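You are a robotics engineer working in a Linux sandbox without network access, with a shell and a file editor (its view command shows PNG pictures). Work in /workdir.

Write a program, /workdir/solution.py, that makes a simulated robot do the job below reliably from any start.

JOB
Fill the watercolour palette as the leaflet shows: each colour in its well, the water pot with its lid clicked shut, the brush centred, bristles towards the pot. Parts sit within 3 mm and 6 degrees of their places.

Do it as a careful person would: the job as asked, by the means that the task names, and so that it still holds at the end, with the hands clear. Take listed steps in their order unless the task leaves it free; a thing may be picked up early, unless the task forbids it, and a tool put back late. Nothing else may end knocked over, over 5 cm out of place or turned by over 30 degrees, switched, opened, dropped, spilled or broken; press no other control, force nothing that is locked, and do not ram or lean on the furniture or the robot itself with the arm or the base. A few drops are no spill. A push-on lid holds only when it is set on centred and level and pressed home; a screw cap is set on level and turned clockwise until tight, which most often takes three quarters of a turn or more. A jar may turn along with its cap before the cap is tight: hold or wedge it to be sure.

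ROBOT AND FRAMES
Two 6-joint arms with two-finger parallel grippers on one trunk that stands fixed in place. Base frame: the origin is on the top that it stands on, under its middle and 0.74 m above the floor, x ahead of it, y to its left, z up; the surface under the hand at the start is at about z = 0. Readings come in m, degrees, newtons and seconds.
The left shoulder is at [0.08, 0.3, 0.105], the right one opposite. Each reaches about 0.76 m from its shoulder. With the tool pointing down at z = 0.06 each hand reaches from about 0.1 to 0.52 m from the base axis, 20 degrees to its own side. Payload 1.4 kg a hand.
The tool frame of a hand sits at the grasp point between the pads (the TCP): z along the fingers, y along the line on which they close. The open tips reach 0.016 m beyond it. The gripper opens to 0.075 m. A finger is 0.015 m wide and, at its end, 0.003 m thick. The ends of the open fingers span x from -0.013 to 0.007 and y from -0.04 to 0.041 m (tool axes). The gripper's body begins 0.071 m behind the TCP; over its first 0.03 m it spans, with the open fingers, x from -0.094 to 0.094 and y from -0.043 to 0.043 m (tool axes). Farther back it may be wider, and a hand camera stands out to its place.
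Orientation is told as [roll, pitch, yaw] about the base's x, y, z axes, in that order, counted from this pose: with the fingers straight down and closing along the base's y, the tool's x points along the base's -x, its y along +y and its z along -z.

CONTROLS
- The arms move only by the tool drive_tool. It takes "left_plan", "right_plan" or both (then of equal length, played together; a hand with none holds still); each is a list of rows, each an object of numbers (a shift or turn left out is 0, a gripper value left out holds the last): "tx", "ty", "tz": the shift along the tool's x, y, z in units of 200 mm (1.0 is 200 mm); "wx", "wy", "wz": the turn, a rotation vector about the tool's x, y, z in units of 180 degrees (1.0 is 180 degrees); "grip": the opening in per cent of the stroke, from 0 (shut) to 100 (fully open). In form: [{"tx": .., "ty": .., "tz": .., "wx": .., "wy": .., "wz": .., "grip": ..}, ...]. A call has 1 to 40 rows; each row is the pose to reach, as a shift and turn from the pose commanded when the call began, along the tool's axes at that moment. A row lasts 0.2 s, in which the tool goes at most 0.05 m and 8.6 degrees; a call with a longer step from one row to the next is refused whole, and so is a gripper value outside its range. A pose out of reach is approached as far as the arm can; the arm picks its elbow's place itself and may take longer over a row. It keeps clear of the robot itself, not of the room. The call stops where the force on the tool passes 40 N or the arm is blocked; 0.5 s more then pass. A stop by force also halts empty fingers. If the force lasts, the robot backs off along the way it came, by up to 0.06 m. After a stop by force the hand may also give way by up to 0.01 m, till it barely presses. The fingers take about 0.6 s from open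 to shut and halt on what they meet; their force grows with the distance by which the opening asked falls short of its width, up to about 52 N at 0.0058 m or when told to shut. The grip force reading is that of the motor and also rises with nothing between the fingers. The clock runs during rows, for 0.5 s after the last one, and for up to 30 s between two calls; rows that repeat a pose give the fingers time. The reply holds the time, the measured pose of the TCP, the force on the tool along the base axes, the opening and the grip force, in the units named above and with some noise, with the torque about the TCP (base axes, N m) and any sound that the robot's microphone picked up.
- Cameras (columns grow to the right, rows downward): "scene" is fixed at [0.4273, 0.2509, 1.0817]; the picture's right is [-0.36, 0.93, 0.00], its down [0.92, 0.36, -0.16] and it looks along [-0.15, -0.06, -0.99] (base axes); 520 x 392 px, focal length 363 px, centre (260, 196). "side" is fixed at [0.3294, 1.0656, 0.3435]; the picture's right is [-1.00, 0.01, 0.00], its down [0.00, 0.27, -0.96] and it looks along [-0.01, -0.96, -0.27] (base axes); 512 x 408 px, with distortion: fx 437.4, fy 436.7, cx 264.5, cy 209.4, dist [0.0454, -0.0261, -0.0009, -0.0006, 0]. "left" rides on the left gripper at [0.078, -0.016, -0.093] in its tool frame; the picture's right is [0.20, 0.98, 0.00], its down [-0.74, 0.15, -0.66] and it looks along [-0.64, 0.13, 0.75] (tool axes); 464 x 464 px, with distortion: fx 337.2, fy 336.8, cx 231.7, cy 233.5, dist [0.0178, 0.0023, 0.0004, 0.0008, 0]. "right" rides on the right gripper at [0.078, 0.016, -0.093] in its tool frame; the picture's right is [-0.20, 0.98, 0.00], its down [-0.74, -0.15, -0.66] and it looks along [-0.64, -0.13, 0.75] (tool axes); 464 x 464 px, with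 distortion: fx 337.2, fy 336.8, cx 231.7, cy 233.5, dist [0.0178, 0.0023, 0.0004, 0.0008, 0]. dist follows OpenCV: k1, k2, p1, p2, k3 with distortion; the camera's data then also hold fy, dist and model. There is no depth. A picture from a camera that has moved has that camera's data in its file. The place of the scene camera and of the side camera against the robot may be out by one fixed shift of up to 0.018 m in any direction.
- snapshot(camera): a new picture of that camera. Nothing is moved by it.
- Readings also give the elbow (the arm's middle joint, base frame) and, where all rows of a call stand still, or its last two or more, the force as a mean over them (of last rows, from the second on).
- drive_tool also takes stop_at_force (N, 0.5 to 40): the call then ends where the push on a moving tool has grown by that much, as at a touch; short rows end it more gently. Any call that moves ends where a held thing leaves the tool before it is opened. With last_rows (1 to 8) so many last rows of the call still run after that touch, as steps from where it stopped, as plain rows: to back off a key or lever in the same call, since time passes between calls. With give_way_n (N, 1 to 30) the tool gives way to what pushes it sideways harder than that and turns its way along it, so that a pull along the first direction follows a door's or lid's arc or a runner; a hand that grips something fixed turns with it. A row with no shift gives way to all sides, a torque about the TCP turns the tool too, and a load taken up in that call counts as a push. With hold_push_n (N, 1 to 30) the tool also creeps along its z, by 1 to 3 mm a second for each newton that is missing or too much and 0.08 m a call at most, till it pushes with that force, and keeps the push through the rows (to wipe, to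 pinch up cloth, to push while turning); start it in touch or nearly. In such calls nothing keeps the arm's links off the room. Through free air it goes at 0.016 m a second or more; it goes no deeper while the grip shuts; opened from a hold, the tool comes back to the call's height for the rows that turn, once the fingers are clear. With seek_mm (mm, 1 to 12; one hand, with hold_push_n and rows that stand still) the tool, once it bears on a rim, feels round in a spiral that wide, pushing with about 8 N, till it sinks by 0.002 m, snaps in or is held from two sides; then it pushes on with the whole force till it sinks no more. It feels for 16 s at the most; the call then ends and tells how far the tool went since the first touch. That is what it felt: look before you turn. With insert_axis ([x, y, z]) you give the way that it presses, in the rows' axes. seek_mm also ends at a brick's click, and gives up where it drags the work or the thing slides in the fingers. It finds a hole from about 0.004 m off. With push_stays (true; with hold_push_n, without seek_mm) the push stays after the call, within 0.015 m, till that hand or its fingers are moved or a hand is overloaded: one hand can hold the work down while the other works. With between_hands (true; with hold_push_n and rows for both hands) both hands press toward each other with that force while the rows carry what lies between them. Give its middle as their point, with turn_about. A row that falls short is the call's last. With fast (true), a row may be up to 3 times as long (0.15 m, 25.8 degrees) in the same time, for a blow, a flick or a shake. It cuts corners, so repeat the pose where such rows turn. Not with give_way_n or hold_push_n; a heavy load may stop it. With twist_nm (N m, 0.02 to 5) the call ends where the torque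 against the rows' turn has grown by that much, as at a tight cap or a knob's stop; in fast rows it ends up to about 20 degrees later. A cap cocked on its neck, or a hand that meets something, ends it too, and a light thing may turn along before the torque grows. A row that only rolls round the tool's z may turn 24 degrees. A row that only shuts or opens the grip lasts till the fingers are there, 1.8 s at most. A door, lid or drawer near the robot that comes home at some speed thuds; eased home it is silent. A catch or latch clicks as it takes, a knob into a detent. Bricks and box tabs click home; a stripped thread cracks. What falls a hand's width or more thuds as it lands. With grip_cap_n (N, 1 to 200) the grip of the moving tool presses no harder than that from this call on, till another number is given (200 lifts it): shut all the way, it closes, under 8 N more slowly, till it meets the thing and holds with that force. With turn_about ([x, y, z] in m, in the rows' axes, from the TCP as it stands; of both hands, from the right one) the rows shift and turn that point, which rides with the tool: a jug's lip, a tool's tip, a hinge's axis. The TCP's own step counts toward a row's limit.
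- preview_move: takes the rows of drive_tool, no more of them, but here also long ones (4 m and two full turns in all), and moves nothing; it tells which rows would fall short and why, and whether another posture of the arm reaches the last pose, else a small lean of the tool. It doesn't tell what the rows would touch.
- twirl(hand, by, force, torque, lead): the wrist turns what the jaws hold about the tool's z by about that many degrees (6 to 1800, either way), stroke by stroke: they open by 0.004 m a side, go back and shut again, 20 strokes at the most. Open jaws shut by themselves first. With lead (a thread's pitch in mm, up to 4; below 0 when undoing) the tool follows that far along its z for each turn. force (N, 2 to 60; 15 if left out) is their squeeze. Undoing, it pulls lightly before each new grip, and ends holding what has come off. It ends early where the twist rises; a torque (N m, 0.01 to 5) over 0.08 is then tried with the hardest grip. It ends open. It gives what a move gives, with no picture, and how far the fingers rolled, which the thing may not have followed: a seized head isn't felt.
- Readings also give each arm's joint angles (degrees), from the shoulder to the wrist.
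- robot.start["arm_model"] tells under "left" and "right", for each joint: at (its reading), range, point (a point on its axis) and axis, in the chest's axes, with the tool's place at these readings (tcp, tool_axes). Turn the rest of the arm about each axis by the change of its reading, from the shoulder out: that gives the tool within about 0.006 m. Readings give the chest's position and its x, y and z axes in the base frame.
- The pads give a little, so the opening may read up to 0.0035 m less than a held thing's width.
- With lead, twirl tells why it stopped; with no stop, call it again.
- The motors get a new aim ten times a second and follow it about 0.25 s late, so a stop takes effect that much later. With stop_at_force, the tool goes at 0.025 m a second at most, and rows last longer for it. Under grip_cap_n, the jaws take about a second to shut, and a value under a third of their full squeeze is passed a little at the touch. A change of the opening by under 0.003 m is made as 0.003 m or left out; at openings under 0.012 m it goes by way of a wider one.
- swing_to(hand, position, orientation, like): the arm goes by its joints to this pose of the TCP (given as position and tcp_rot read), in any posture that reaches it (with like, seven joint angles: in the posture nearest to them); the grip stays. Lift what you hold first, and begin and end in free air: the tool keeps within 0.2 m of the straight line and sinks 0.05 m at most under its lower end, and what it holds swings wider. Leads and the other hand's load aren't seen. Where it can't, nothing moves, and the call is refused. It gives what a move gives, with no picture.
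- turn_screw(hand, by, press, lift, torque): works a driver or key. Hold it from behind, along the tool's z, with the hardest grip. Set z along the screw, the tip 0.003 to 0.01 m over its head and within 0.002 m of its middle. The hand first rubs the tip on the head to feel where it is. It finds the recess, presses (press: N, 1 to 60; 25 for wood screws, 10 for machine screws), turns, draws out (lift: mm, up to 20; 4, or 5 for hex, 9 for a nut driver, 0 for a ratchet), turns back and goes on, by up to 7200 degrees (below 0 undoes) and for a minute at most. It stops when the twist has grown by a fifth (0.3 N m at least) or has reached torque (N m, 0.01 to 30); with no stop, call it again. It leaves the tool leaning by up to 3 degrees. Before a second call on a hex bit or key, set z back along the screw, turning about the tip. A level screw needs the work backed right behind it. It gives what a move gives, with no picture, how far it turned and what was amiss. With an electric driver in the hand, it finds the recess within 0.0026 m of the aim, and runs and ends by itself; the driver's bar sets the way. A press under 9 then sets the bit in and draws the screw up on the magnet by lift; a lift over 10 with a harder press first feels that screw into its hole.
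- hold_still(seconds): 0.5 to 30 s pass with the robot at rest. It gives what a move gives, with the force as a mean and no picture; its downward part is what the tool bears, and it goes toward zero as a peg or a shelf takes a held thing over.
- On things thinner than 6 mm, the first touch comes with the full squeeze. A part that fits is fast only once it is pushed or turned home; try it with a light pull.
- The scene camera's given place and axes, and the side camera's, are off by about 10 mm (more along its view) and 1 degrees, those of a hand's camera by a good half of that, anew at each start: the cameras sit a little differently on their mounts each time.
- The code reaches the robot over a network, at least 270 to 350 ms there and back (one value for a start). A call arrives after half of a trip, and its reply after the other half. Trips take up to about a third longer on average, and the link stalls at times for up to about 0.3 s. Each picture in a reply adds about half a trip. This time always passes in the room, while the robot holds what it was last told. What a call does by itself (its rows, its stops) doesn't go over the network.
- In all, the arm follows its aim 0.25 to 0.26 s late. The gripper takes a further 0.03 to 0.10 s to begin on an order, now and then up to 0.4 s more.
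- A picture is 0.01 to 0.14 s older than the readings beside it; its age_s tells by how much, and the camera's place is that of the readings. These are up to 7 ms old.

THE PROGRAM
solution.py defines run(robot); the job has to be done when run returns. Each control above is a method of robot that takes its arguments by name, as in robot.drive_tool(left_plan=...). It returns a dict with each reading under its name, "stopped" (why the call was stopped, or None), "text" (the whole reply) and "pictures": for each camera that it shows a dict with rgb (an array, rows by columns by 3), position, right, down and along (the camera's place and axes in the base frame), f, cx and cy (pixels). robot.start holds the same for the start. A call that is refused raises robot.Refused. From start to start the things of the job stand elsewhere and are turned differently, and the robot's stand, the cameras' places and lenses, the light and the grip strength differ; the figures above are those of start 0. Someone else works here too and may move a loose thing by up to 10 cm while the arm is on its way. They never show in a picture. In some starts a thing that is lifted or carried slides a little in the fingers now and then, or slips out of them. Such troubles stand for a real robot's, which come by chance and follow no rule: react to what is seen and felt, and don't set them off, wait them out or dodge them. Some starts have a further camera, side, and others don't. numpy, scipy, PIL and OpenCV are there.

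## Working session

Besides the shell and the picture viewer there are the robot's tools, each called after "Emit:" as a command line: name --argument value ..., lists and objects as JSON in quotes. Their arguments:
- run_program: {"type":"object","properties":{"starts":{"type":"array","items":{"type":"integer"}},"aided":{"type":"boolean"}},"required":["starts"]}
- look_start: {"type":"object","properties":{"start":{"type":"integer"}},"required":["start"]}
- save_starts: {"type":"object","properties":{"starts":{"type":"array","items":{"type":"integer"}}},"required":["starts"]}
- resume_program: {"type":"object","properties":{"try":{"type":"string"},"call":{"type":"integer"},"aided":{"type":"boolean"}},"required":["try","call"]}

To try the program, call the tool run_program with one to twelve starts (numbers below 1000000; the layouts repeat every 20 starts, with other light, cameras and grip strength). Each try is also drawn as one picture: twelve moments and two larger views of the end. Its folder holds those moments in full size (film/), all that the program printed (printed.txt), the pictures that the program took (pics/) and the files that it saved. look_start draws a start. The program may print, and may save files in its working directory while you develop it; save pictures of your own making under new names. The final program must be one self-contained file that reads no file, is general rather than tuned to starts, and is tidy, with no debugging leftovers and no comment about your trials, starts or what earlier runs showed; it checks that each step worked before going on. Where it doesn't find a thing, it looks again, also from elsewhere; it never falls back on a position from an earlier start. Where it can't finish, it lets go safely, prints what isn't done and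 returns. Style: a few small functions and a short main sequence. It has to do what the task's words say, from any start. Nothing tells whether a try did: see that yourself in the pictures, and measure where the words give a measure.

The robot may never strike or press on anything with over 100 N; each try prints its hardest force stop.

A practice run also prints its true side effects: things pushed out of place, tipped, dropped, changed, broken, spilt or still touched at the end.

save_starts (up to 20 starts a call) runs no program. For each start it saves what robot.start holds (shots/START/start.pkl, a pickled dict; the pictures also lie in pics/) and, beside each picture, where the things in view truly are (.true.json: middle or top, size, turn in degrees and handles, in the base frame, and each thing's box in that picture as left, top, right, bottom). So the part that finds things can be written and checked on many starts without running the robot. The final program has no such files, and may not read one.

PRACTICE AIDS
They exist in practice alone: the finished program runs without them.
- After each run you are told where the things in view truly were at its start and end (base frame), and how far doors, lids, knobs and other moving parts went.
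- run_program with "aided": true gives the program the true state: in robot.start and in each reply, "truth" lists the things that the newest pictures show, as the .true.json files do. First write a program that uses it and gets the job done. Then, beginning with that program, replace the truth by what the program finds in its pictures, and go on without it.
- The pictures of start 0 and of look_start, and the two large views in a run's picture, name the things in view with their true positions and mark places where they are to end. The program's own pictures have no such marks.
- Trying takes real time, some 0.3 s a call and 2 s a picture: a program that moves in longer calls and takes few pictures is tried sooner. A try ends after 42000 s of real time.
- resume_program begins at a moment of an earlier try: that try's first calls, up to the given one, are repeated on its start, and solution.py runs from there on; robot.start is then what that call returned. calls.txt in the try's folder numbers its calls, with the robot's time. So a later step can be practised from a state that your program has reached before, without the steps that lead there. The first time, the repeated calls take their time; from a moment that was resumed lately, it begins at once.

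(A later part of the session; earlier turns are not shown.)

```bash
cd /workdir; cat src/d_arm.py src/e_world.py
```

```text
# ---------------------------------------------------------------- the arm

JOINTS = [0, 1, 3, 4, 5, 6]  # which of the seven readings belong to real joints
FRICTION = np.array([0.2, 0.35, 0.35, 0.35, 0.3, 0.25]) * DEG  # how far each joint stays behind its aim
SHAKE = np.array([0.3, 0.55, -0.7, 0.6, 0.3, 0.35]) * DEG  # a wobble that frees the joints but hardly moves the tool
STIFFNESS = np.array([80, 80, 80, 22, 22, 22])  # N m per radian
HUB = np.radians([0, 100, 65, 90])  # the middle joints in a high posture to pass through
STROKE, ELBOW_BEND, ELBOW_FOLD = 75 * MM, 32 * DEG, 125 * DEG
CAMERA = np.array([78, -16, -93]) * MM


class Chain:
    """The kinematics of an arm: three parallel joints between a base joint and a two-joint wrist."""

    def __init__(self, model, chest):
        self.rest, self.limits = np.radians(model['at'])[JOINTS], np.radians(model['range'])[JOINTS]
        self.points, self.axes = np.array(model['point'])[JOINTS] + chest, unit(np.array(model['axis'])[JOINTS])
        tool_axes = Rotation.from_matrix(np.transpose(model['tool_axes']))
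        self.tool = pose(tool_axes.as_matrix(), np.add(model['tcp'], chest))
        self.wrist = self.points[5] + self.axes[5] * ((self.points[4] - self.points[5]) @ self.axes[5])

    def motions(self, q):
        """How each link has moved from the model's posture."""
        steps = [about(p, axis * a) for p, axis, a in zip(self.points, self.axes, q - self.rest)]
        return list(itertools.accumulate(steps, np.matmul))

    def forward(self, q):
        return self.motions(q)[-1] @ self.tool

    def inverse(self, T):
        """The joint angles for a pose, whatever their limits; None beyond the arm's length."""
        (base, shoulder, elbow, hand, _, _), (up, side, _, _, swivel, roll) = self.points, self.axes
        motion = T @ inv(self.tool)
        first = angle(self.wrist - base, apply(motion, self.wrist) - base, up)
        motion = about(base, -first * up) @ motion
        pointing = motion[:3, :3] @ roll
        pitch = angle(np.cross(side, roll), np.cross(side, pointing), side)
        fifth = angle(roll, turn(-pitch * side) @ pointing, swivel)
        sixth = angle(swivel, turn(-fifth * swivel) @ turn(-pitch * side) @ motion[:3, :3] @ swivel, roll)
        goal = apply(motion, self.wrist) + turn(pitch * side) @ (hand - self.wrist) - shoulder
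        upper, fore = elbow - shoulder, hand - elbow
        cosine = (goal @ goal - upper @ upper - fore @ fore) / (2 * norm(upper) * norm(fore))
        if abs(cosine) > 1:
            return None
        third = np.arccos(cosine) - angle(upper, fore, side)
        second = angle(upper + turn(third * side) @ fore, goal, side)
        middle = self.limits.mean(1)
        q = self.rest + [first, second, third, pitch - second - third, fifth, sixth]
        return (q - middle + np.pi) % (2 * np.pi) - np.pi + middle

    def load(self, q):
        """Roughly the torque of the arm's weight about each joint."""
        links = self.motions(q)
        masses = ((1, 1.3, self.points[1:3].mean(0)), (2, 1.0, self.points[2:4].mean(0)), (3, 0.5, self.points[4]),
                  (4, 0.4, self.points[4]), (5, 0.8, apply(self.tool, np.array([-44, 0, -110]) * MM)))
        moments = np.array([[*(mass * apply(links[link], place)), mass] for link, mass, place in masses])
        beyond = np.cumsum(np.vstack([np.zeros(4), moments])[::-1], 0)[::-1]
        arms = [b[:3] - b[3] * apply(link, p) for b, link, p in zip(beyond, links, self.points)]
        return np.sum(np.cross(arms, -9.8 * Z) * [link[:3, :3] @ a for link, a in zip(links, self.axes)], 1)


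class Arm:
    """The left arm. Poses are true ones: the joints' offsets and sag are allowed for."""

    def __init__(self, robot):
        self.robot, self.reply = robot, robot.start
        self.chain = Chain(robot.start['arm_model']['left'], robot.start['chest position'])
        self.told_mount = inv(self.chain.tool) @ Picture(robot.start['pictures']['left']).pose
        self.mount = pose(self.told_mount[:3, :3], CAMERA)
        self.offsets, self.sag = np.zeros(6), np.array([0, 0.0005, 0.0015, 0.012, 0.003, 0])
        self.angles, self.droop, self.heard = self.chain.rest, np.zeros(6), ''
        self.aim, self.adrift = self.chain.tool, True

    @property
    def opening(self):
        return self.reply['left_opening']

    @property
    def tool(self):
        return self.true_pose(self.angles)

    def true_pose(self, q):
        return self.chain.forward(q + self.offsets + self.sag * self.chain.load(q))

    def reaches(self, T, margin=3 * DEG):
        q = self.chain.inverse(T)
        low, high = self.chain.limits.T + self.offsets
        return q is not None and q[2] > ELBOW_BEND and all((low + margin < q) & (q < high - margin))

    def joints(self, T):
        q = self.chain.inverse(T)
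        if q is None:
            raise Trouble('a pose is out of reach')
        return q - self.offsets - self.sag * self.chain.load(q)

    def call(self, control, **arguments):
        try:
            return getattr(self.robot, control)(**arguments)
        except self.robot.Refused as refusal:
            raise Trouble(f'{control} was refused: {refusal}') from refusal

    def note(self, reply):
        self.reply, self.heard = reply, self.heard + str(reply.get('heard', ''))
        R = Rotation.from_euler('xyz', reply['left_tcp_rot'], degrees=True).as_matrix()
        self.read = pose(R @ DOWN, reply['left_position'])
        q = self.chain.inverse(self.read)
        self.angles = np.radians(reply['left_joint angles'])[JOINTS] if q is None else q

    def swing(self, T):
        """Go to a pose by the joints, which also tells anew what pose the robot was last commanded."""
        aim = self.chain.forward(self.joints(T))
        rot = Rotation.from_matrix(aim[:3, :3] @ DOWN).as_euler('xyz', degrees=True)
        self.note(self.call('swing_to', hand='left', position=aim[:3, 3].tolist(), orientation=rot.tolist(),
                            like=list(self.reply['left_joint angles'])))
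        self.aim, self.adrift = aim, False

    def rows(self, aims):
        steps = [between(self.aim, T) / np.repeat([0.2, np.pi], 3) for T in aims]
        return [dict(zip(('tx', 'ty', 'tz', 'wx', 'wy', 'wz'), step.tolist())) for step in steps]

    def allows(self, poses):
        """Whether the robot, which keeps clear of its own body, would let the tool get to the poses."""
        postures = [self.joints(T) for T in poses]
        hub = np.r_[postures[0][0], HUB, postures[0][5]]
        way = [*np.linspace(self.angles, hub, 7), *np.linspace(hub, postures[0], 7), *postures]
        return 'fall short' not in self.call('preview_move', left_plan=self.rows(map(self.chain.forward, way)))['text']

    def play(self, postures, opening=None, slack=20 * MM, **options):
        """Run through joint postures, one to a row, and end within the slack of the last one."""
        postures = np.clip(postures, *(self.chain.limits.T + [[DEG / 2], [-DEG / 2]]))
        for first in range(0, len(postures), 40):
            aims = [self.chain.forward(q) for q in postures[first:first + 40]]
            rows = self.rows(aims)
            if opening is not None:
                rows[0]['grip'] = float(np.clip(100 * opening / STROKE, 0, 100))
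            self.note(self.call('drive_tool', left_plan=rows, **options))
            self.aim, self.adrift = aims[-1], self.adrift or 'out of reach' in self.reply['text']
            if self.reply['stopped'] or norm(between(self.aim, self.read)[:3]) > slack:
                self.aim, self.adrift = self.read, True
                raise Trouble(self.reply['stopped'] or 'the arm did not get where it was sent')

    def spaced(self, postures, step):
        """Postures from the commanded one through the given ones, at most a row's step apart."""
        out = [self.chain.inverse(self.aim)]
        for q in postures:
            start = out[-1]
            path = [self.chain.forward(start + f * (q - start)) for f in np.linspace(0, 1, 5)]
            gaps = np.array([between(A, B) for A, B in zip(path, path[1:])])
            count = int(4 * (norm(gaps.reshape(4, 2, 3), axis=2) / [step, 7 * DEG]).max()) + 1
            out += [start + (q - start) * (i + 1) / count for i in range(count)]
        return out[1:]

    def glide(self, poses, step):
        """Move through nearby poses in straight lines, leading each joint by its friction."""
        here, path = self.tool, []
        for T in poses:
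            gap = between(here, T)
            count = int(max(norm(gap[:3]) / step, norm(gap[3:]) / (6 * step))) + 1
            path += [self.joints(here @ nudge(gap * (i + 1) / count)) for i in range(count)]
            here = T
        postures, behind = [], self.angles
        for q in path:
            lead = np.clip(2 * (q - behind), -FRICTION, FRICTION)
            postures.append(q + lead + self.droop)
            behind = np.clip(behind, q - FRICTION / 2, q + FRICTION / 2)
        self.play(self.spaced(postures, 0.04))

    def settle(self, T):
        """Go to a nearby pose and shake the joints free of their friction there."""
        q = self.joints(T)
        way = self.spaced([q + self.droop], 6 * MM)
        shakes = [way[-1] + SHAKE * size for size in np.repeat([1.6, -1.4, 1.2, -1, 0.8, -0.6], 2)]
        self.play(way + shakes + way[-1:])
        lag = np.clip(0.3 * (q - self.angles), -FRICTION / 2, FRICTION / 2)
        self.droop = np.clip(self.droop + lag, -2 * FRICTION, 2 * FRICTION)

    def lean_on(self, T, point, force):
        """Aim the joints beyond a pose, just so that their springs push a point down with about that force."""
        q = self.joints(T)
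        levers = [apply(self.chain.forward(q + 1e-4 * e) - self.chain.forward(q), point)[2] / 1e-4 for e in np.eye(6)]
        beyond = q - force * np.array(levers) / STIFFNESS
        self.play(self.spaced([beyond], 3 * MM) + [beyond] * 3, slack=np.inf)

    def grip(self, opening, force=None):
        options = {} if force is None else dict(grip_cap_n=force)
        self.play([self.chain.inverse(self.aim)] * 2, opening, **options)

    def look(self):
        """A picture from the hand's camera, with the camera's true pose."""
        picture = Picture(self.robot.snapshot(camera='left')['pictures']['left'])
        q = self.chain.inverse(picture.pose @ inv(self.told_mount))
        self.angles = self.angles if q is None else q
        tool = self.tool
        picture.pose = tool @ self.mount
        picture.hand = [Solid(apply(tool, hull)) for hull in hand_hulls(self.opening)]
        return picture


# ---------------------------------------------------------------- the things on the table

def lying(step, turns, *tilts):
    """Attitudes with some tilts about a thing's x and y, each at all headings."""
    return [turn(yaw * DEG * Z) @ turn(np.r_[tilt, 0] * DEG) for tilt in tilts for yaw in range(0, turns, step)]


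def tilted_way(side, pivot, tilt, steps):
    """Poses that are shifted to one side and up (mm), and turned about a pivot by a share of a tilt (degrees)."""
    return [shift((side * aside + Z * up) * MM) @ about(pivot * MM, tilt * share * DEG) for aside, up, share in steps]


class Thing:
    """Something with an outline to find in pictures and convex hulls to keep clear of."""
    tone, hulls, pose = 'white', (), None
    spindle = np.zeros(3)  # the axis about which it is round, if any

    def __init__(self, name):
        self.name = name

    def solids(self):
        return [] if self.pose is None else [Solid(apply(self.pose, hull)) for hull in self.hulls]

    def slip(self, picture, T):
        """How far along its x axis it lies from a pose, where its outline alone cannot be trusted to tell."""
        return 0

    def covers(self, point):
        """Whether a point lies on the thing as seen from above."""
        return any(solid.distance(np.r_[point[:2], solid.centre[2]]) < 6 * MM for solid in self.solids())


class Board(Thing):
    tone, hulls = 'grey', [box((640, 270, 30), -15 * Z)]

    def outline(self, eye):
        return frame((0, 0, 0), 640, 270, (40, 20), -1, 0, 0.02)


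class Leaflet(Thing):
    hulls = [np.array([(x, y, z) for x in (-215, 215) for y, z in ((-100, 0), (52, 268), (100, 268), (100, 0))]) * MM]

    def outline(self, eye):
        a, b, c, d = (-210, -96, 2), (210, -96, 2), (210, 57, 265), (-210, 57, 265)
        return np.vstack([edge(a, b, Y, 30), edge(d, c, -Y, 30), edge(a, d, X, 20), edge(b, c, -X, 20)])


class Palette(Thing):
    hulls = [box((250, 150, 20), -10 * Z)] + [box((8, 17, 17), (x, -56, 8.5)) for x in (-40, 20)]
    rim = frame((0, 0, 0), 250, 150, (30, 18), -1, 0, 0.02)

    def __init__(self, parts):
        super().__init__('palette')
        self.parts = parts

    def outline(self, eye):
        return np.vstack([self.rim] + [part.mark() + np.r_[part.place[:3, 3], np.zeros(7)] for part in self.parts])


class Part(Thing):
    """A thing that belongs at a place in the palette's frame."""
    twins = [np.eye(4)]  # turns that leave it as it was
    flips = [np.eye(4)]  # turns that leave only its shape as it was
    handles, bite = np.zeros((1, 3)), 9 * MM  # where it is taken, best first, and how far down the fingers go
    distance, shade = 0.15, 0.18  # how far off to look at it, and how much its brightness varies
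    slack, doubt = 0, (10, 10, 4, 10, 10, 10)  # how far a first guess of its pose may be out
    depth = 3.5 * MM  # how far over its seat it may still be when it is let go
    axis = Z  # which of its axes must line up with its place
    doubtful = False  # whether it has yet to be seen which way round it lies

    def __init__(self, name, place=None, tint=None):
        super().__init__(name)
        self.place, self.tint, self.done = place, tint, False
        self.sought = []  # the places where the hand went to take it
        self.last_seen = self.released = None  # its poses when it was last seen and when it last left the fingers

    def lose(self):
        if self.pose is not None:
            self.last_seen, self.pose = self.pose, None

    def surprise(self, T):
        """A cost for lying overturned, less where it left the fingers, and for lying where it was sought in vain."""
        fallen = self.released is not None and norm((T - self.released)[:2, 3]) < 0.06
        in_vain = np.clip(sum(norm(T[:3, 3] - p) < 0.02 for p in self.sought) - 1, 0, 2)
        return 2 * in_vain + (1.5 * overturn(T, self.released) if fallen else 4 * overturn(T, np.eye(4)))

    def refit(self, picture, T, score):
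        """A better pose and score for a rough fit, where its outline can mislead."""
        return T, score

    def mismatch(self, picture, T):
        """How unlike the part's colour the picture is at a pose, allowing for glare, shade and overexposure."""
        tint, points = self.look_from(unit(apply(inv(T), picture.eye)))
        points = apply(T, points)[picture.shows(apply(T, points))]
        if len(points) < 4:
            return 2.0
        colour = picture.colour(points)
        gain, oddness = self.lighting(picture, T, colour, tint)

        def cost(excess):
            shown = np.minimum(np.multiply(tint, 1 + excess), 255 * gain if excess else 255)
            error, glare, shade = gain * colour - shown, 0.3 * (250 - shown), self.shade * shown
            scatter = 100 * AXES + np.outer(glare, glare) + np.outer(shade, shade)
            return 3 * excess + np.sqrt(error @ np.linalg.solve(scatter, error))

        return oddness + min(map(cost, np.linspace(0, 1, 11) if colour.max() > BLOWN_OUT else [0]))

    def lighting(self, picture, T, colour, tint):
        """A gain that makes up for the light on it, and a cost for colour where it should be white or the reverse."""
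        return 1, 0

    def look_from(self, side):
        """The colour that it shows to one side, and where."""
        return self.tint, self.face

    def mark(self):
        """What shows of its place on the palette."""
        return np.zeros((0, 10))

    def up(self):
        """Which of its sides lies uppermost, in its own frame."""
        return max(np.vstack([AXES, -AXES]), key=self.pose[2, :3].dot)

    def closings(self):
        """The directions in which the fingers can close on it, in its own frame."""
        return [axis for axis in np.vstack([AXES, -AXES]) if not axis @ self.up()]

    def holds(self):
        return list(itertools.product(self.handles, self.closings()))

    def extent(self, axis):
        return np.ptp(self.hulls[0] @ axis)

    def lands(self, up):
        """How far from upright it comes to rest when it is let go with that side up."""
        planes = self.shape.planes
        return np.arccos(-planes[np.argmax(planes[:, :3] @ up / planes[:, 3]), 2])

    def shape(self):
        return Solid(self.hulls[0])

    def outside(self):
        return wire(self.hulls[0], 12 * MM)

    def paths(self):
        """Chains of its poses, in the palette's frame, that lead it into its place."""
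        return [[self.place @ step @ twin for step in way] for twin in self.twins for way in self.ways_in()]


class Pan(Part):
    hulls, twins, flips = [box(PAN_SIZE)], [np.eye(4), pose(turn(np.pi * Z))], [np.eye(4), pose(turn(np.pi * Y))]
    paint, groove = frame((0, 0, 6.7), 21.3, 33.3, (6, 9)), frame((0, 0, 6.9), 21.9, 33.9, (4, 6))
    rim, well = frame((0, 0, 7), 22.6, 34.6, (5, 7)), frame(-Z, 25.2, 37.2, (4, 5))
    face, shade = grid((-4, 0, 4), (-8, 0, 8), [7]) * MM, 0.1
    rests = lying(15, 180, (0, 0)) + lying(20, 360, (20, 0), (0, 25), (90, 0), (0, 90))

    def outline(self, eye):
        inner = [self.paint] if self.name != 'white pan' else [self.groove] * int(norm(eye) < 0.16)
        return np.vstack([tub_outline(eye)] + inner * int(unit(eye)[2] > 0.2))

    def lighting(self, picture, T, colour, tint):
        across = self.rim[:, None, :3] + np.linspace(-0.7, 0.7, 5)[:, None] * MM * self.rim[:, None, 6:9]
        colours, blur = picture.sample(picture.pixels(apply(T, across))), 0.2 * norm(T[:3, 3] - picture.eye)
        white = np.percentile(colours[np.arange(len(colours)), colours.min(2).argmax(1)], 60, axis=0).clip(1)
        stained = max(0.8 - blur - white.min() / white.max(), 0)
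        bare = max((colour / white).min() - 0.8 - blur, 0) * (tint not in (LIGHT if colour.max() > BLOWN_OUT else PALE))
        return (235 / white.mean() / (1 + blur)) ** 0.6, 20 * stained + 30 * bare

    def look_from(self, side):
        if side[2] > 0.2:
            return self.tint, self.face
        return PAINTS['white'], self.face * ([1, 1, -1] if side[2] < -0.2 else [0.5, 0.5, 0])

    def lose(self):
        super().lose()
        self.doubtful = self.released is not None

    def groove_depth(self, picture, T):
        """How much darker than paint and rim a picture is between them, for a quarter of the way round."""
        rows = frame((0, 0, 6.9), 21.9, 33.9, (12, 12), trim=0.15)
        points = apply(T, rows[:, None, :3] + np.arange(-2.4, 1.3, 0.2)[:, None] * MM * rows[:, None, 6:9])
        profiles = picture.sample(picture.pixels(points)).reshape(8, 6, -1, 3).mean(1)
        banks = np.minimum(np.maximum.accumulate(profiles, 1), np.maximum.accumulate(profiles[:, ::-1], 1)[:, ::-1])
        return np.sort((banks - profiles).max((1, 2)) * picture.shows(points[:, -1]).reshape(8, 6).all(1))[-2]

    def mark(self):
        return self.paint[1::2] if self.done else self.well

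    def ways_in(self):
        """Dip one corner into the well, draw it into the well's corner, and lay the pan level."""
        for sides in grid((-1, 1), (-1, 1), [0]):
            yield tilted_way(sides, (sides - Z) * PAN_SIZE / 2, np.cross(Z, sides * [7.5, 5, 0]),
                             [(-2.6, 11, 1), (-2.6, 2.5, 1), (5, 2.5, 1), (5, 1, 0.2), (1, -1.5, 0)])


class Round(Part):
    spindle, twins = Z, [level((0, 0, 0), yaw * DEG) for yaw in range(0, 360, 15)]

    def up(self):
        return unit(self.pose[2, :3] * ([0, 0, 1] if abs(self.pose[2, 2]) > 0.7 else [1, 1, 0]))

    def closings(self):
        return ring(16) if self.up()[2] else [side * np.cross(Z, self.up()) for side in (-1, 1)]


class Pot(Round):
    tone, hulls, bite, depth = 'grey', [drum(22, -18, 18)], 15 * MM, 5 * MM
    face, rests = ring(8) * 12 * MM + 18 * MM * Z, [AXES] + lying(15, 360, (15, 0), (90, 0))

    def outline(self, eye):
        blur = max(0.5, 4 * norm(eye))
        inside = [circle(17.9 * Z, 21.6 - blur, 36)] * int(eye[2] > 0)
        return np.vstack(drum_outline(eye, 21.6 + blur, 17.9, 1) + inside)

    def mark(self):
        return super().mark() if self.done else circle(-8 * Z, 22.8, 24)

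    def ways_in(self):
        """Dip one side of its foot into the well, draw it against the wall, and stand the pot up."""
        for side in ring(4):
            yield tilted_way(side, 22 * side - 18 * Z, np.cross(Z, side) * 6,
                             [(-2.5, 15, 1), (-2.5, 6.5, 1), (5, 6.5, 1), (4, 3, 0.2), (-3, 1, -0.3), (0, -5, 0)])


class Lid(Round):
    tone, hulls, bite, depth = 'grey', [drum(25, -6, 6)], 9.5 * MM, 3.3 * MM
    face, rests = ring(8) * 15 * MM + 6 * MM * Z, [AXES] + lying(30, 360, (15, 0))

    def outline(self, eye):
        return np.vstack(drum_outline(eye, 25.1, 5.6, 0))

    def ways_in(self):
        """Hook one side of its skirt over the pot's rim, and lay the lid level."""
        for side in ring(4):
            yield tilted_way(side, 23 * side - 6 * Z, np.cross(Z, side) * 12,
                             [(4, 14, 1), (4, 0, 1), (-6, 0, 1), (-6, -1, 0.4), (-3, -3, 0), (0, -1, 0)])


class Brush(Part):
    tone, hulls, bite = 'red', [box((173, 11, 11))], 10.5 * MM
    face, rests = np.linspace(-55 * MM * X, 20 * MM * X, 9), lying(4, 360, (0, 0))
    axis, slack, doubt, distance = X, 0.1, (10, 10, 4, 2, 2, 5), 0.19
    spindle, handles = X, np.outer((-7, -22, 8), X) * MM
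    reverse = about(-24.2 * MM * X, np.pi * Z)  # the turn that leaves its red handle where it was

    def outline(self, eye):
        handle = ((-86.7, -61.5, (3, 5.45), 6), (-61.5, 38.3, (5.45, 5.45), 18))
        sides = [side for a, b, radii, count in handle for side in limb(a * X, b * X, radii, eye, count)]
        return np.vstack(sides + [band(-86.7, 3, eye, X, 1), band(38.3, 5.3, eye, -X, 1), band(58.5, 5, eye, X, 0)])

    def slip(self, picture, T):
        """Follow the red of the handle to where the ferrule begins."""
        shifts, eye = np.arange(-40, 41), apply(inv(T), picture.eye)
        points = apply(T, np.vstack([band(38.3 + x, 5.3, eye, X, 1)[:, :3] for x in shifts]))
        red, green, _ = picture.sample(picture.pixels(points)).clip(1).T
        redness = np.clip(10 * (0.83 - green / red), -1, 1) * picture.shows(points)
        return shifts[np.argmax(np.cumsum(redness.reshape(len(shifts), -1).mean(1)) - 0.1 * abs(shifts))] * MM

    def refit(self, picture, T, score):
        for flip in (np.eye(4), self.reverse, self.reverse):
            start, _ = picture.fit(self, T @ flip, self.doubt)
            other, better = picture.fit(self, start @ shift(self.slip(picture, start) * X), self.doubt)
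            T, score = (other, better) if better > score else (T, score)
        return T, score

    def is_reversed(self, picture):
        return self.refit(picture, self.pose, 0)[0][:3, 0] @ self.pose[:3, 0] < 0

    def closings(self):
        return [Y, -Y]

    def ways_in(self):
        yield [shift(up * MM * Z) for up in (17, 0)]


def all_parts():
    """The parts in the order of the leaflet's steps, each with its place."""
    pans = [Pan(f'{colour} pan', shift((well + Z) * MM), PAINTS[colour]) for colour, well in zip(PAINTS, WELLS)]
    return pans + [Pot('water pot', shift((POT_WELL + 8 * Z) * MM), (175, 173, 169)),
                   Lid('lid', shift((POT_WELL + 23 * Z) * MM), (108, 176, 169)),
                   Brush('brush', shift(np.array([1.9, -56, 10.5]) * MM), (200, 100, 85))]
```

```bash
cd /workdir; cat src/f_clear.py src/g_calibrate.py src/h_bench.py src/i_survey.py
```

```text
# ---------------------------------------------------------------- keeping clear of them

def wire(corners, gap):
    """The corners, and points along all lines between them."""
    points = np.vstack([np.linspace(a, b, int(norm(a - b) / gap) + 2) for a, b in itertools.combinations(corners, 2)])
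    return np.vstack([corners, points[np.unique((points / (0.6 * gap)).round(), axis=0, return_index=True)[1]]])


ARM_BASE = np.array([0.06, 0.3, 0])
RIGHT_BASE, RIGHT_REST = np.array([0.06, -0.3, 0]), np.array([0.24, -0.48, 0.14])
# The table, the trunk, the left arm's base and the right arm at rest.
FIXTURES = [Solid(corners) for corners in (
    box((4000, 4000, 100), -50 * Z), drum(58, 0, 110), drum(52, 0, 170) + ARM_BASE,
    np.vstack([drum(32, 0, 800), drum(65, 0, 400) + RIGHT_BASE]),
    np.vstack([drum(65, 0, 400) + RIGHT_BASE, drum(80, -20, 260) + RIGHT_REST]))]
FLOOR = Solid(box((4000, 4000, 60)))  # the layer in which parts may lie unseen
BALL = unit(grid(*[(-1, 0, 1)] * 3))
FINGER_POINTS = np.vstack([wire(np.array(piece) * MM, gap * MM) for piece, gap in zip(FINGER_PIECES, (6, 16))])
BODY_POINTS = np.vstack([wire(box((108, 110, 26), (-42, 0, -78)), 30 * MM), drum(34, -190, -130) - 44 * MM * X,
                         np.linspace([-0.01, 0, -0.11], CAMERA, 8)])


def clearances(arm, T, opening, solids, load=np.zeros((0, 3))):
    """The gap between the hand, with the points that it carries, and each of the solids."""
    finger = FINGER_POINTS + Y * opening / 2
    camera = arm.mount[:3, 3] + 19 * MM * BALL + 5 * MM * unit(CAMERA)
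    wrist = apply(T @ inv(arm.chain.tool), arm.chain.wrist)
    motor = wrist + 0.055 * unit(np.cross(np.cross(Z, wrist - ARM_BASE), -T[:3, 2])) + 0.045 * BALL
    points = np.vstack([apply(T, np.vstack([finger, finger * [1, -1, 1], BODY_POINTS, camera, load])), motor])
    return np.array([s.distance(points).min() if norm(s.centre - T[:3, 3]) < s.radius + 0.3 else 1 for s in solids])


def outward(p):
    return unit((p - ARM_BASE) * [1, 1, 0])


def stance(p, lean, roll):
    """The tool's axes over a place: leaned away from the arm's base, then rolled."""
    return turn(heading(outward(p)) * Z) @ turn(-lean * DEG * Y) @ DOWN @ turn(roll * DEG * Z)


def exits(arm, T):
    """Postures above a pose, drawn in or leaned only as far as need be."""
    out, found = outward(T[:3, 3]), []
    for height in (0.012, 0.025, 0.045, 0.08, 0.13):
        options = sorted(grid((0, 15, 30, 50, 80, -20), (0, 7, 15, 30)), key=lambda c: abs(c[0]) + 2 * c[1])
        poses = (shift(height * Z - back * MM * out) @ about(T[:3, 3], lean * DEG * np.cross(out, Z)) @ T
                 for back, lean in options)
        found += [arm.joints(above) for above in itertools.islice(filter(arm.reaches, poses), 1)]
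    return found


def route(arm, goal, opening, solids, load):
    """The shortest of some chains of postures that lead to a pose clear of the solids."""
    start, first, last = arm.tool, arm.angles, arm.joints(goal)
    ends = [(T[:3, 3], clearances(arm, T, opening, solids, load)) for T in (start, goal)]
    ends = [(p, np.minimum(gaps, max(gaps.min(), 4 * MM)) - 2 * MM) for p, gaps in ends]

    @functools.cache
    def free(a, b, margin):
        """Whether the way keeps the margin; near its ends it only has to draw away from what is close there."""
        for q in np.linspace(a, b, int(np.abs(np.subtract(b, a)).max() / (3 * DEG)) + 3)[1:]:
            T = arm.true_pose(q)
            needs = [gaps + np.where(gaps < 0, 0.5, 0.25) * max(norm(T[:3, 3] - p) - 0.01, 0) for p, gaps in ends]
            if any(clearances(arm, T, opening, solids, load) < np.minimum(*needs).clip(max=margin)):
                return False
        return True

    hubs = [[np.r_[first[0] * a + last[0] * (1 - a), HUB, first[5] * b + last[5] * (1 - b)]]
            for a, b in grid((0, 0.5, 1), (0, 0.5, 1))]
    hubs += [[np.r_[0, HUB, q[5]] for q in (first, last)]]
    ups, downs = ([[]] + [[q] for q in exits(arm, T)] for T in (start, goal))
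    paths = [[first] + up + hub + down + [last] for up in ups for hub in [[]] + hubs for down in downs]
    paths.sort(key=lambda path: norm(np.diff(path, axis=0) * [1, 1, 1, 0.5, 0.5, 0.2], axis=1).sum())
    for margin, path in itertools.product((13 * MM if len(load) else 20 * MM, 8 * MM, 2 * MM), paths):
        if all(free(tuple(a), tuple(b), margin) for a, b in zip(path, path[1:])):
            return path[1:]
    raise Trouble('there is no clear way for the arm')


def viewpoints(arm, target, solids, distance, roll=0, lean=0):
    """Poses from which the hand's camera looks steeply at a place, past the fingertips; the best come first."""
    options = []
    for leaning, rolling, farther in grid(range(-10, 50, 10), range(-100, 101, 25), (0, 0.03, 0.07)):
        R = stance(target, leaning, rolling)
        for up, aside in ((14, 0), (0, 0), (16, 20), (16, -20)):
            ray = R @ arm.mount[:3, :3] @ turn(np.radians([up, aside, 0])) @ Z
            unwished = abs(rolling - roll) + abs(leaning - lean)
            cost = 60 * (1 + ray[2]) + 150 * farther + unwished / 6 - up / 5 + abs(aside)
            options.append((cost, pose(R, target - (distance + farther) * ray - R @ arm.mount[:3, 3])))
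    for _, T in sorted(options, key=lambda option: option[0]):
        if arm.reaches(T) and arm.joints(T)[2] < ELBOW_FOLD and min(clearances(arm, T, STROKE, solids)) > 25 * MM:
            yield T


# ---------------------------------------------------------------- calibration

def find_mount(arm):
    """Where the hand's camera sits against the fingers, from their outline in its picture."""
    picture, fingers = arm.look(), Thing('fingers')
    fingers.tone, fingers.outline = 'grey', lambda eye: finger_outline(arm.opening)
    picture.pose, picture.hand = pose(arm.told_mount[:3, :3], CAMERA), []
    guesses = [shift(depth * MM * picture.pose[:3, 2] + across * MM * picture.pose[:3, 0])
               for depth in range(-21, 22, 3) for across in (-8, 0, 8)]
    T, score = picture.search(fingers, guesses, 0.02, (8, 8, 8, 0.4, 0.4, 0.4))
    print('offsets mount', score)  # dev
    if score < 0.5:
        raise Trouble('the hand does not see its fingers well enough')
    return inv(T) @ picture.pose


def fit_arm(arm, views, palette):
    """Joint offsets and camera mount that make all views agree on a level palette; gives its pose and the misfit."""
    mount = arm.mount

    def misfit(x):
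        arm.offsets, arm.mount = x[:6], mount @ nudge(x[6:12])
        lying = level(np.r_[palette[:2, 3], PALETTE_TOP] + x[12:15], heading(palette[:, 0]) + x[15])
        return lying, np.array([between(arm.true_pose(q), lying @ inv(seen) @ inv(arm.mount)) for q, seen in views])

    spread = np.r_[np.array([0.2, 1.5, 1.5, 2, 2, 3]) * DEG, [0.5 * MM] * 3, [0.3 * DEG] * 3, 0.1, 0.1, 1.5 * MM, 1]
    noise = np.repeat([0.7 * MM, 0.2 * DEG], 3)
    best = least_squares(lambda x: np.r_[(misfit(x)[1] / noise).ravel(), x / spread], np.zeros(16),
                         x_scale=spread, loss='soft_l1')
    lying, errors = misfit(best.x)
    return lying, np.median(norm(errors[:, :3], axis=1))


# ---------------------------------------------------------------- the arm among the things

TILTS = np.vstack([12 * ring(8), 24 * ring(8)])
STEEP = np.sin(24 * DEG)


def headings(p, step, turns=360):
    return [level(p, yaw * DEG) for yaw in range(0, turns, step)]


def levelled(T, height):
    return level(np.r_[T[:2, 3], height], heading(T[:, 0]))


def steep(part, eye):
    """Whether a part is seen steeply enough, as against its top and the table, for its edges to be trusted."""
    return min(unit(eye - part.pose[:3, 3])[2], unit(apply(inv(part.pose), eye)) @ part.up()) > STEEP


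class Bench:
    """The arm, where the things are believed to be, and what the hand holds."""

    def __init__(self, robot):
        self.robot, self.arm, self.parts = robot, Arm(robot), all_parts()
        self.palette, self.board, self.leaflet = Palette(self.parts), Board('board'), Leaflet('leaflet')
        self.clutter, self.held, self.grasp, self.correction = [], None, None, np.eye(4)
        self.grasps_tried, self.ways_tried, self.places_tried, self.misses = [], [], [], 0
        self.unsure = False  # whether things need to be looked over anew

    def solids(self, *left_out):
        things = [self.palette, self.board, self.leaflet] + self.parts
        solids = [solid for thing in things if thing not in left_out for solid in thing.solids()]
        return FIXTURES + self.clutter + solids

    def footing(self, part, T, neighbours):
        """A cost for a pose in which a pan would float, be sunk in what it lies on, or reach into a neighbour."""
        def gap(things):
            gaps = [solid.distance(apply(T, part.outside)).min() for thing in things for solid in thing.solids()]
            return min(gaps + [apply(T, part.outside)[:, 2].min()]) / MM

        if not isinstance(part, Pan):
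            return 0
        off_ground = max(gap([self.board, self.palette] + neighbours), -gap([self.board]))
        return max(off_ground - 3, 0) / 1.5 + max(-gap(neighbours) - 2, 0)

    def set_palette(self, T):
        self.palette.pose, self.unsure = T, False
        for part in self.parts:
            if part.done:
                part.pose = T @ part.place

    def travel(self, goal, opening=None):
        """Go to a pose in free air, round everything that is known; slowly and low with a load."""
        load = apply(self.grasp, self.held.outside) if self.held else np.zeros((0, 3))
        path = route(self.arm, goal, max(self.arm.opening, opening or 0), self.solids(self.held) + [FLOOR], load)
        postures = self.arm.spaced(path, 0.014 if self.held else 0.03) + path[-1:]
        self.arm.play(postures, opening, slack=25 * MM if self.arm.adrift else 10 * MM)
        if self.arm.adrift:
            self.arm.swing(goal)

    def view(self, target, distance, roll=0, lean=0, opening=STROKE):
        """Take a picture of a place from above."""
        poses = viewpoints(self.arm, target, self.solids() + [FLOOR], distance, roll, lean)
        for T in itertools.islice(poses, 0, 25, 5):
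            try:
                self.travel(T, opening)
                return self.arm.look()
            except Trouble:
                continue
        raise Trouble('there is no place to look from')

    def spot(self, thing, picture, spread, turns=(), axes=AXES, firmness=1):
        """A thing's pose in a picture and its score: near where it was, unless it fits much better elsewhere."""
        picture.blockers = self.solids(thing, self.board)[len(FIXTURES):]
        T, score = picture.fit(thing, thing.pose, spread, axes)
        if score < 0.7:
            spindle = thing.pose[:3, :3] @ thing.spindle
            turns = [vector - spindle * (spindle @ vector) for vector in np.reshape(turns, (-1, 3)) @ axes.T * DEG]
            guesses = [thing.pose] + [about(thing.pose[:3, 3], vector) @ thing.pose for vector in turns]
            far, better = picture.search(thing, guesses, 0.015, spread, axes)
            jump = norm(between(thing.pose, far) / np.repeat([MM, DEG], 3))
            T, score = (far, better) if better > score + 0.04 + 0.006 * firmness * jump else (T, score)
        slip = thing.slip(picture, T)
        return picture.fit(thing, T @ shift(slip * X), spread, axes) if abs(slip) > 2.5 * MM else (T, score)

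    def check_palette(self, picture):
        T, score = self.spot(self.palette, picture, (4, 4, 2, 0.5, 0.5, 1))
        self.unsure = score < 0.42
        if self.unsure:
            raise Trouble('the palette is not where it was')
        self.set_palette(T)

    def sees(self, part, picture, spread=(3, 3, 2, 4, 4, 4)):
        """Whether a part lies about where it is thought to; it is then known more exactly."""
        T, score = self.spot(part, picture, spread, TILTS)
        trust = 2 if part.released is None else 1
        T = T @ min(part.flips, key=lambda flip: part.mismatch(picture, T @ flip) + trust * apart(flip, np.eye(4)))
        print('   mismatch', round(part.mismatch(picture, T), 1))  # dev
        if score < 0.43 or part.mismatch(picture, T) > 7:
            return False
        part.pose = levelled(T, T[2, 3]) if T[2, 2] > np.cos(4.5 * DEG) else T
        return True

    def follows(self, part, picture):
        """Whether a part may still lie where it is thought to; a flat view tells nothing against that."""
        return not steep(part, picture.eye) or self.sees(part, picture)

    def check_loose(self, part, picture):
        if not self.follows(part, picture):
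            part.lose()
            raise Trouble(f'the {part.name} is not where it was')

    def release(self):
        part, self.held = self.held, None
        part.pose = part.released = self.arm.tool @ self.grasp
        return part

    def feel_grip(self):
        """Whether a part is between the fingers; one that no longer is counts as lost."""
        if self.held and abs(self.arm.opening + MM - self.held.extent(self.grasp[1, :3])) > 4 * MM:
            self.release().lose()
        return self.held is not None

    def check_held(self, part, picture):
        """Find how the part sits between the fingers."""
        if not self.feel_grip():
            raise Trouble(f'the {part.name} is not between the fingers')
        tool = self.arm.tool
        part.pose = tool @ self.grasp
        if steep(part, picture.eye):
            swivels = np.outer(range(-35, 36, 10), Y)
            T, score = self.spot(part, picture, (1.5, 0.4, 1.5, 1, 3, 1), swivels, tool[:3, :3], firmness=2)
            if score > 0.4:
                part.pose, self.grasp = T, inv(tool) @ T


# ---------------------------------------------------------------- finding the large things

PLAN = np.dstack(np.meshgrid(np.arange(0, 0.9, 0.002), np.arange(-0.4, 0.8, 0.002), [0.015], indexing='ij'))
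ASIDE = [pose(stance(place, 0, 0), place) for place in np.array([[0.14, 0.46, 0.11], [0.17, 0.62, 0.14]])]


def mounds(picture):
    """Corners of hulls round the large yellow things that lie about, such as a rag."""
    red, green, blue = np.moveaxis(picture.sample(picture.pixels(PLAN)), -1, 0)
    yellow = (green - blue - np.maximum(red - green, 0) > 32) & picture.shows(PLAN.reshape(-1, 3)).reshape(red.shape)
    large = cv2.morphologyEx(yellow.astype(np.uint8), cv2.MORPH_OPEN, np.ones((15, 15)))
    count, labels = cv2.connectedComponents(large)
    patches = [PLAN[labels == label] * [1, 1, 0] for label in range(1, count)]
    rims = [points[ConvexHull(points[:, :2]).vertices] for points in patches]
    return [np.vstack([rim, 0.6 * rim + 0.4 * rim.mean(0) + 0.05 * Z]) for rim in rims]


def overview(bench):
    """Move the arm aside and find the large things in the fixed camera's picture, which is returned."""
    for aside in ASIDE[::1 if bench.held else -1]:
        bench.travel(aside)
        scene = Picture(bench.robot.snapshot(camera='scene')['pictures']['scene'])
        scene.pose = bench.correction @ scene.pose
        guesses = headings((0.35, 0.15, PALETTE_TOP), 3)
        T, score = scene.search(bench.palette, guesses, 0.25, (30, 30, 25, 1, 1, 2), tries=12)
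        print('palette', score)  # dev
        if score > 0.4:
            bench.set_palette(levelled(T, PALETTE_TOP))
            scene.pose = bench.palette.pose @ inv(T) @ scene.pose
            furnish(bench, scene)
            if bench.board.pose is not None:
                return scene
    raise Trouble('the palette and its board are not in sight')


def furnish(bench, scene):
    """Place the board, the leaflet and any clutter."""
    for thing, height, away in ((bench.board, BOARD_TOP, 0), (bench.leaflet, 0, 0.25)):
        guesses = [T @ shift(away * Y) for T in headings(np.r_[bench.palette.pose[:2, 3], height], 2)]
        T, score = scene.search(thing, guesses, 0.15, (20, 20, 3, 0.3, 0.3, 2), tries=12)
        thing.pose = levelled(T, height) if score > 0.35 else thing.pose
        print(thing.name, score)  # dev
    scene.blockers = bench.leaflet.solids() + [Solid(apply(bench.palette.pose, box((270, 170, 40))))]
    bench.clutter = [Solid(corners) for corners in mounds(scene)]
    scene.blockers = bench.leaflet.solids() + FIXTURES[1:]


def find_palette(bench, picture):
    """The pose of the palette in a picture and its score; guesses lie so close that no well is taken for the next."""
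    T, shifts = bench.palette.pose, np.arange(-60, 61, 15) * MM
    guesses = [shift((x, y, 0)) @ about(T[:3, 3], yaw * DEG * Z) @ T for x, y, yaw in grid(shifts, shifts, (-4, 0, 4))]
    return picture.search(bench.palette, guesses, 0.025, (20, 20, 20, 4, 4, 4), tries=8)


def calibrate(bench):
    """Look at the palette from several sides to learn where the hand truly is."""
    arm, palette, views = bench.arm, bench.palette, []
    if bench.leaflet.pose is not None:
        padded = np.vstack([corner + 0.025 * BALL for corner in Leaflet.hulls[0]])
        bench.clutter.append(Solid(apply(bench.leaflet.pose, padded)))
    for aside, roll, lean, distance in ((0, 0, 0, 0.24), (50, -75, 0, 0.18), (50, 50, 20, 0.2), (-40, 100, 10, 0.18),
                                        (-40, -25, 30, 0.18), (0, -100, 10, 0.22), (-20, 25, -10, 0.18)):
        middle = palette.pose[:3, 3]
        picture = bench.view(middle + aside * MM * outward(middle), distance, roll, lean)
        T, score = find_palette(bench, picture)
        print('calibration view', score)  # dev
        if score > 0.58:
            views.append((arm.angles, inv(picture.pose) @ T))
            palette.pose = levelled(T, PALETTE_TOP)
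    if len(views) < 4:
        raise Trouble('the hand does not see the palette well enough')
    palette.pose, error = fit_arm(arm, views, palette.pose)
    print('offsets', np.degrees(arm.offsets), error)  # dev
    if error > 4 * MM:
        raise Trouble('the views of the palette do not agree')


def raise_arms(bench):
    """Park the right arm out of the way and lift the left hand."""
    bench.arm.call('swing_to', hand='right', position=RIGHT_REST.tolist(), orientation=[0, -5, -45])
    bench.arm.swing(shift(0.03 * Z) @ bench.arm.tool)


def get_ready(bench):
    """Find the large things, and line up the two cameras and the left arm."""
    bench.arm.offsets, bench.arm.mount = np.zeros(6), find_mount(bench.arm)
    overview(bench)
    seen = bench.palette.pose
    calibrate(bench)
    bench.correction = bench.palette.pose @ inv(seen)


# ---------------------------------------------------------------- finding the parts

TABLE = grid(np.arange(0.03, 0.75, 0.05), np.arange(-0.3, 0.75, 0.05), [0.015])
PROBES = [(Pan('white pan'), 0.88), (Pan('pan'), 1), (Pot('pot'), 1), (Lid('lid'), 1), (Brush('brush'), 1)]
PLAIN, UNLIKE = 8, 13  # the costs up to which a sighting is beyond doubt, and from which on it is ruled out


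def blobs(picture, least):
    """Places within reach that have edges on all sides as seen from above, the plainest first."""
    plan = cv2.GaussianBlur(picture.sample(picture.pixels(PLAN)), (0, 0), 0.8)
    slope, walls = np.stack(np.gradient(plan, axis=(0, 1)), -1), []
    for x, y, _ in ring(12):
        wall = np.maximum(norm(slope @ [x, y], axis=2) - 0.6 * norm(slope @ [y, -x], axis=2), 0)
        walls.append(np.max([np.roll(wall, (round(r * x), round(r * y)), (0, 1)) for r in range(2, 14)], 0))
    enclosed = cv2.GaussianBlur(np.exp(np.log1p(walls).mean(0)), (0, 0), 3)
    peaks = (enclosed == cv2.dilate(enclosed, np.ones((15, 15)))) & (enclosed > least)
    points = PLAN[peaks][np.argsort(-enclosed[peaks])]
    return [p for p in points[picture.shows(points)] if 0.09 < norm(p - ARM_BASE) < 0.69]


def ground(bench, eye, point):
    """The place on the pot, the palette, the board or the table where a thing lies that is seen through a point."""
    pots = [(POT_TOP, part) for part in bench.parts if part.done and isinstance(part, Pot)]
    for top, thing in pots + [(PALETTE_TOP, bench.palette), (BOARD_TOP, bench.board), (MM, None)]:
        foot = eye + (point - eye) * (top + 0.01 - eye[2]) / (point[2] - eye[2]) - 0.01 * Z
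        if thing is None or any(solid.distance(foot - 5 * MM * Z) < 0 for solid in thing.solids()):
            return foot


def sightings(bench, picture, scene, points, wanted):
    """What the things at some points of a picture could be: a part, its pose and a cost for each guess."""
    found = []
    for probe, weight in PROBES:
        parts = [part for part in wanted if type(part) is type(probe)]
        for point in points[:1 if isinstance(probe, Brush) else None] * bool(parts):
            foot = ground(bench, picture.eye, point)
            guesses = [pose(R, foot + Z * probe.extent(R[2]) / 2) for R in probe.rests]
            rough = picture.search(probe, guesses, 0.6 * probe.extent(Y) + probe.slack, probe.doubt, tries=3)
            T, score = probe.refit(picture, *rough)
            score *= weight * min(0.2 + picture.shows(apply(T, picture.trace(probe.outline, T)[0][:, :3])).mean(), 1)
            for part, flip in itertools.product(parts * int(score > 0.5), probe.flips):
                cost = 15 * (0.8 - score) + 10 * norm(T[:3, 3] - picture.eye) + part.surprise(T @ flip)
                found.append((part, T @ flip, cost + part.mismatch(picture, T @ flip) + part.mismatch(scene, T @ flip)))
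    return found


def match(found, wanted):
    """Give each part one sighting, no two of them at the same place, in the cheapest way; returns the costs."""
    places, best = [], {}
    for part, T, cost in sorted(found, key=lambda sighting: sighting[2]):
        if all(norm(T[:3, 3] - p) > 0.02 for p in places):
            places.append(T[:3, 3])
        best.setdefault((part, np.argmin([norm(T[:3, 3] - p) for p in places])), (cost, T))
    options = [[best.get((part, i), (UNLIKE, None)) for i in range(len(places) + len(wanted))] for part in wanted]
    costs = {}
    for row, column in zip(*linear_sum_assignment([[cost for cost, _ in line] for line in options])):
        costs[wanted[row]], wanted[row].pose = options[row][column]
    return costs


class Search:
    """A search with the hand's camera for all parts but some known ones."""

    def __init__(self, bench, scene, known):
        self.bench, self.scene, self.known, self.found = bench, scene, known, []
        self.wanted = [part for part in bench.parts if part not in known]
        self.costs = dict.fromkeys(self.wanted, UNLIKE)
        for part in self.wanted:
            part.lose()

    def look_at(self, target, roll):
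        """Look round a place; gives a test of what other places that picture has shown well."""
        try:
            picture = self.bench.view(target, 0.17, roll)
        except Trouble:
            return lambda p: False
        picture.blockers = self.scene.blockers
        near = [p for p in [target] + blobs(picture, 14) if norm(p - picture.eye) < 0.3]
        for part, T, cost in sightings(self.bench, picture, self.scene, near, self.wanted):
            if all(norm(T[:3, 3] - other.pose[:3, 3]) > 0.011 for other in self.known):
                self.found.append((part, T, cost + self.bench.footing(part, T, self.known)))
        self.costs = match(self.found, self.wanted)
        return lambda p: norm(p - picture.eye) < 0.23 and picture.shows(p + 0.03 * ring(4)).all()

    def comb(self, points, roll, limit):
        """Look at one place after another until all parts are found for less than a cost."""
        while True:
            sure = self.known + [part for part, cost in self.costs.items() if cost < limit]
            points = [p for p in points if not any(part.covers(p) for part in sure)]
            if not points or len(sure) == len(self.bench.parts):
                return
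            shown = self.look_at(points[0], roll)
            points = [p for p in points[1:] if not shown(p)]


def take_stock(bench):
    """Find the parts that are not where they were thought to be.

    Look first where they were last seen, then where the fixed camera shows something, then everywhere.
    If one does not turn up plainly, another loose part may have been taken for it, so those are sought anew too.
    """
    scene = overview(bench)
    if bench.held:
        return
    board, = bench.board.solids()
    hints = [p for p in blobs(scene, 10) if board.distance(p) < 0.25]
    hints = [p for p in hints if all(heap.distance(p) > 0 for heap in bench.clutter)][:30]
    everywhere = [p for p in TABLE if 0.1 < norm(p - ARM_BASE) < 0.67 and board.distance(p) < 0.2]
    placed = [part for part in bench.parts if part.done]
    for known in ([part for part in bench.parts if part.done or any(map(part.covers, hints))], placed):
        search = Search(bench, scene, known)
        for roll, part in itertools.product((0, 70, -70), search.wanted):
            if part.last_seen is not None and search.costs[part] > PLAIN:
                search.look_at(part.last_seen[:3, 3], roll)
        search.comb(hints, 0, PLAIN)
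        if known == placed or all(cost < PLAIN + 1 for cost in search.costs.values()):
            break
    search.comb(hints, 70, (PLAIN + UNLIKE) / 2)
    search.comb(sorted(everywhere, key=board.distance), -40, UNLIKE)
    print('stock', {part.name: round(float(cost), 1) for part, cost in search.costs.items()})  # dev
```

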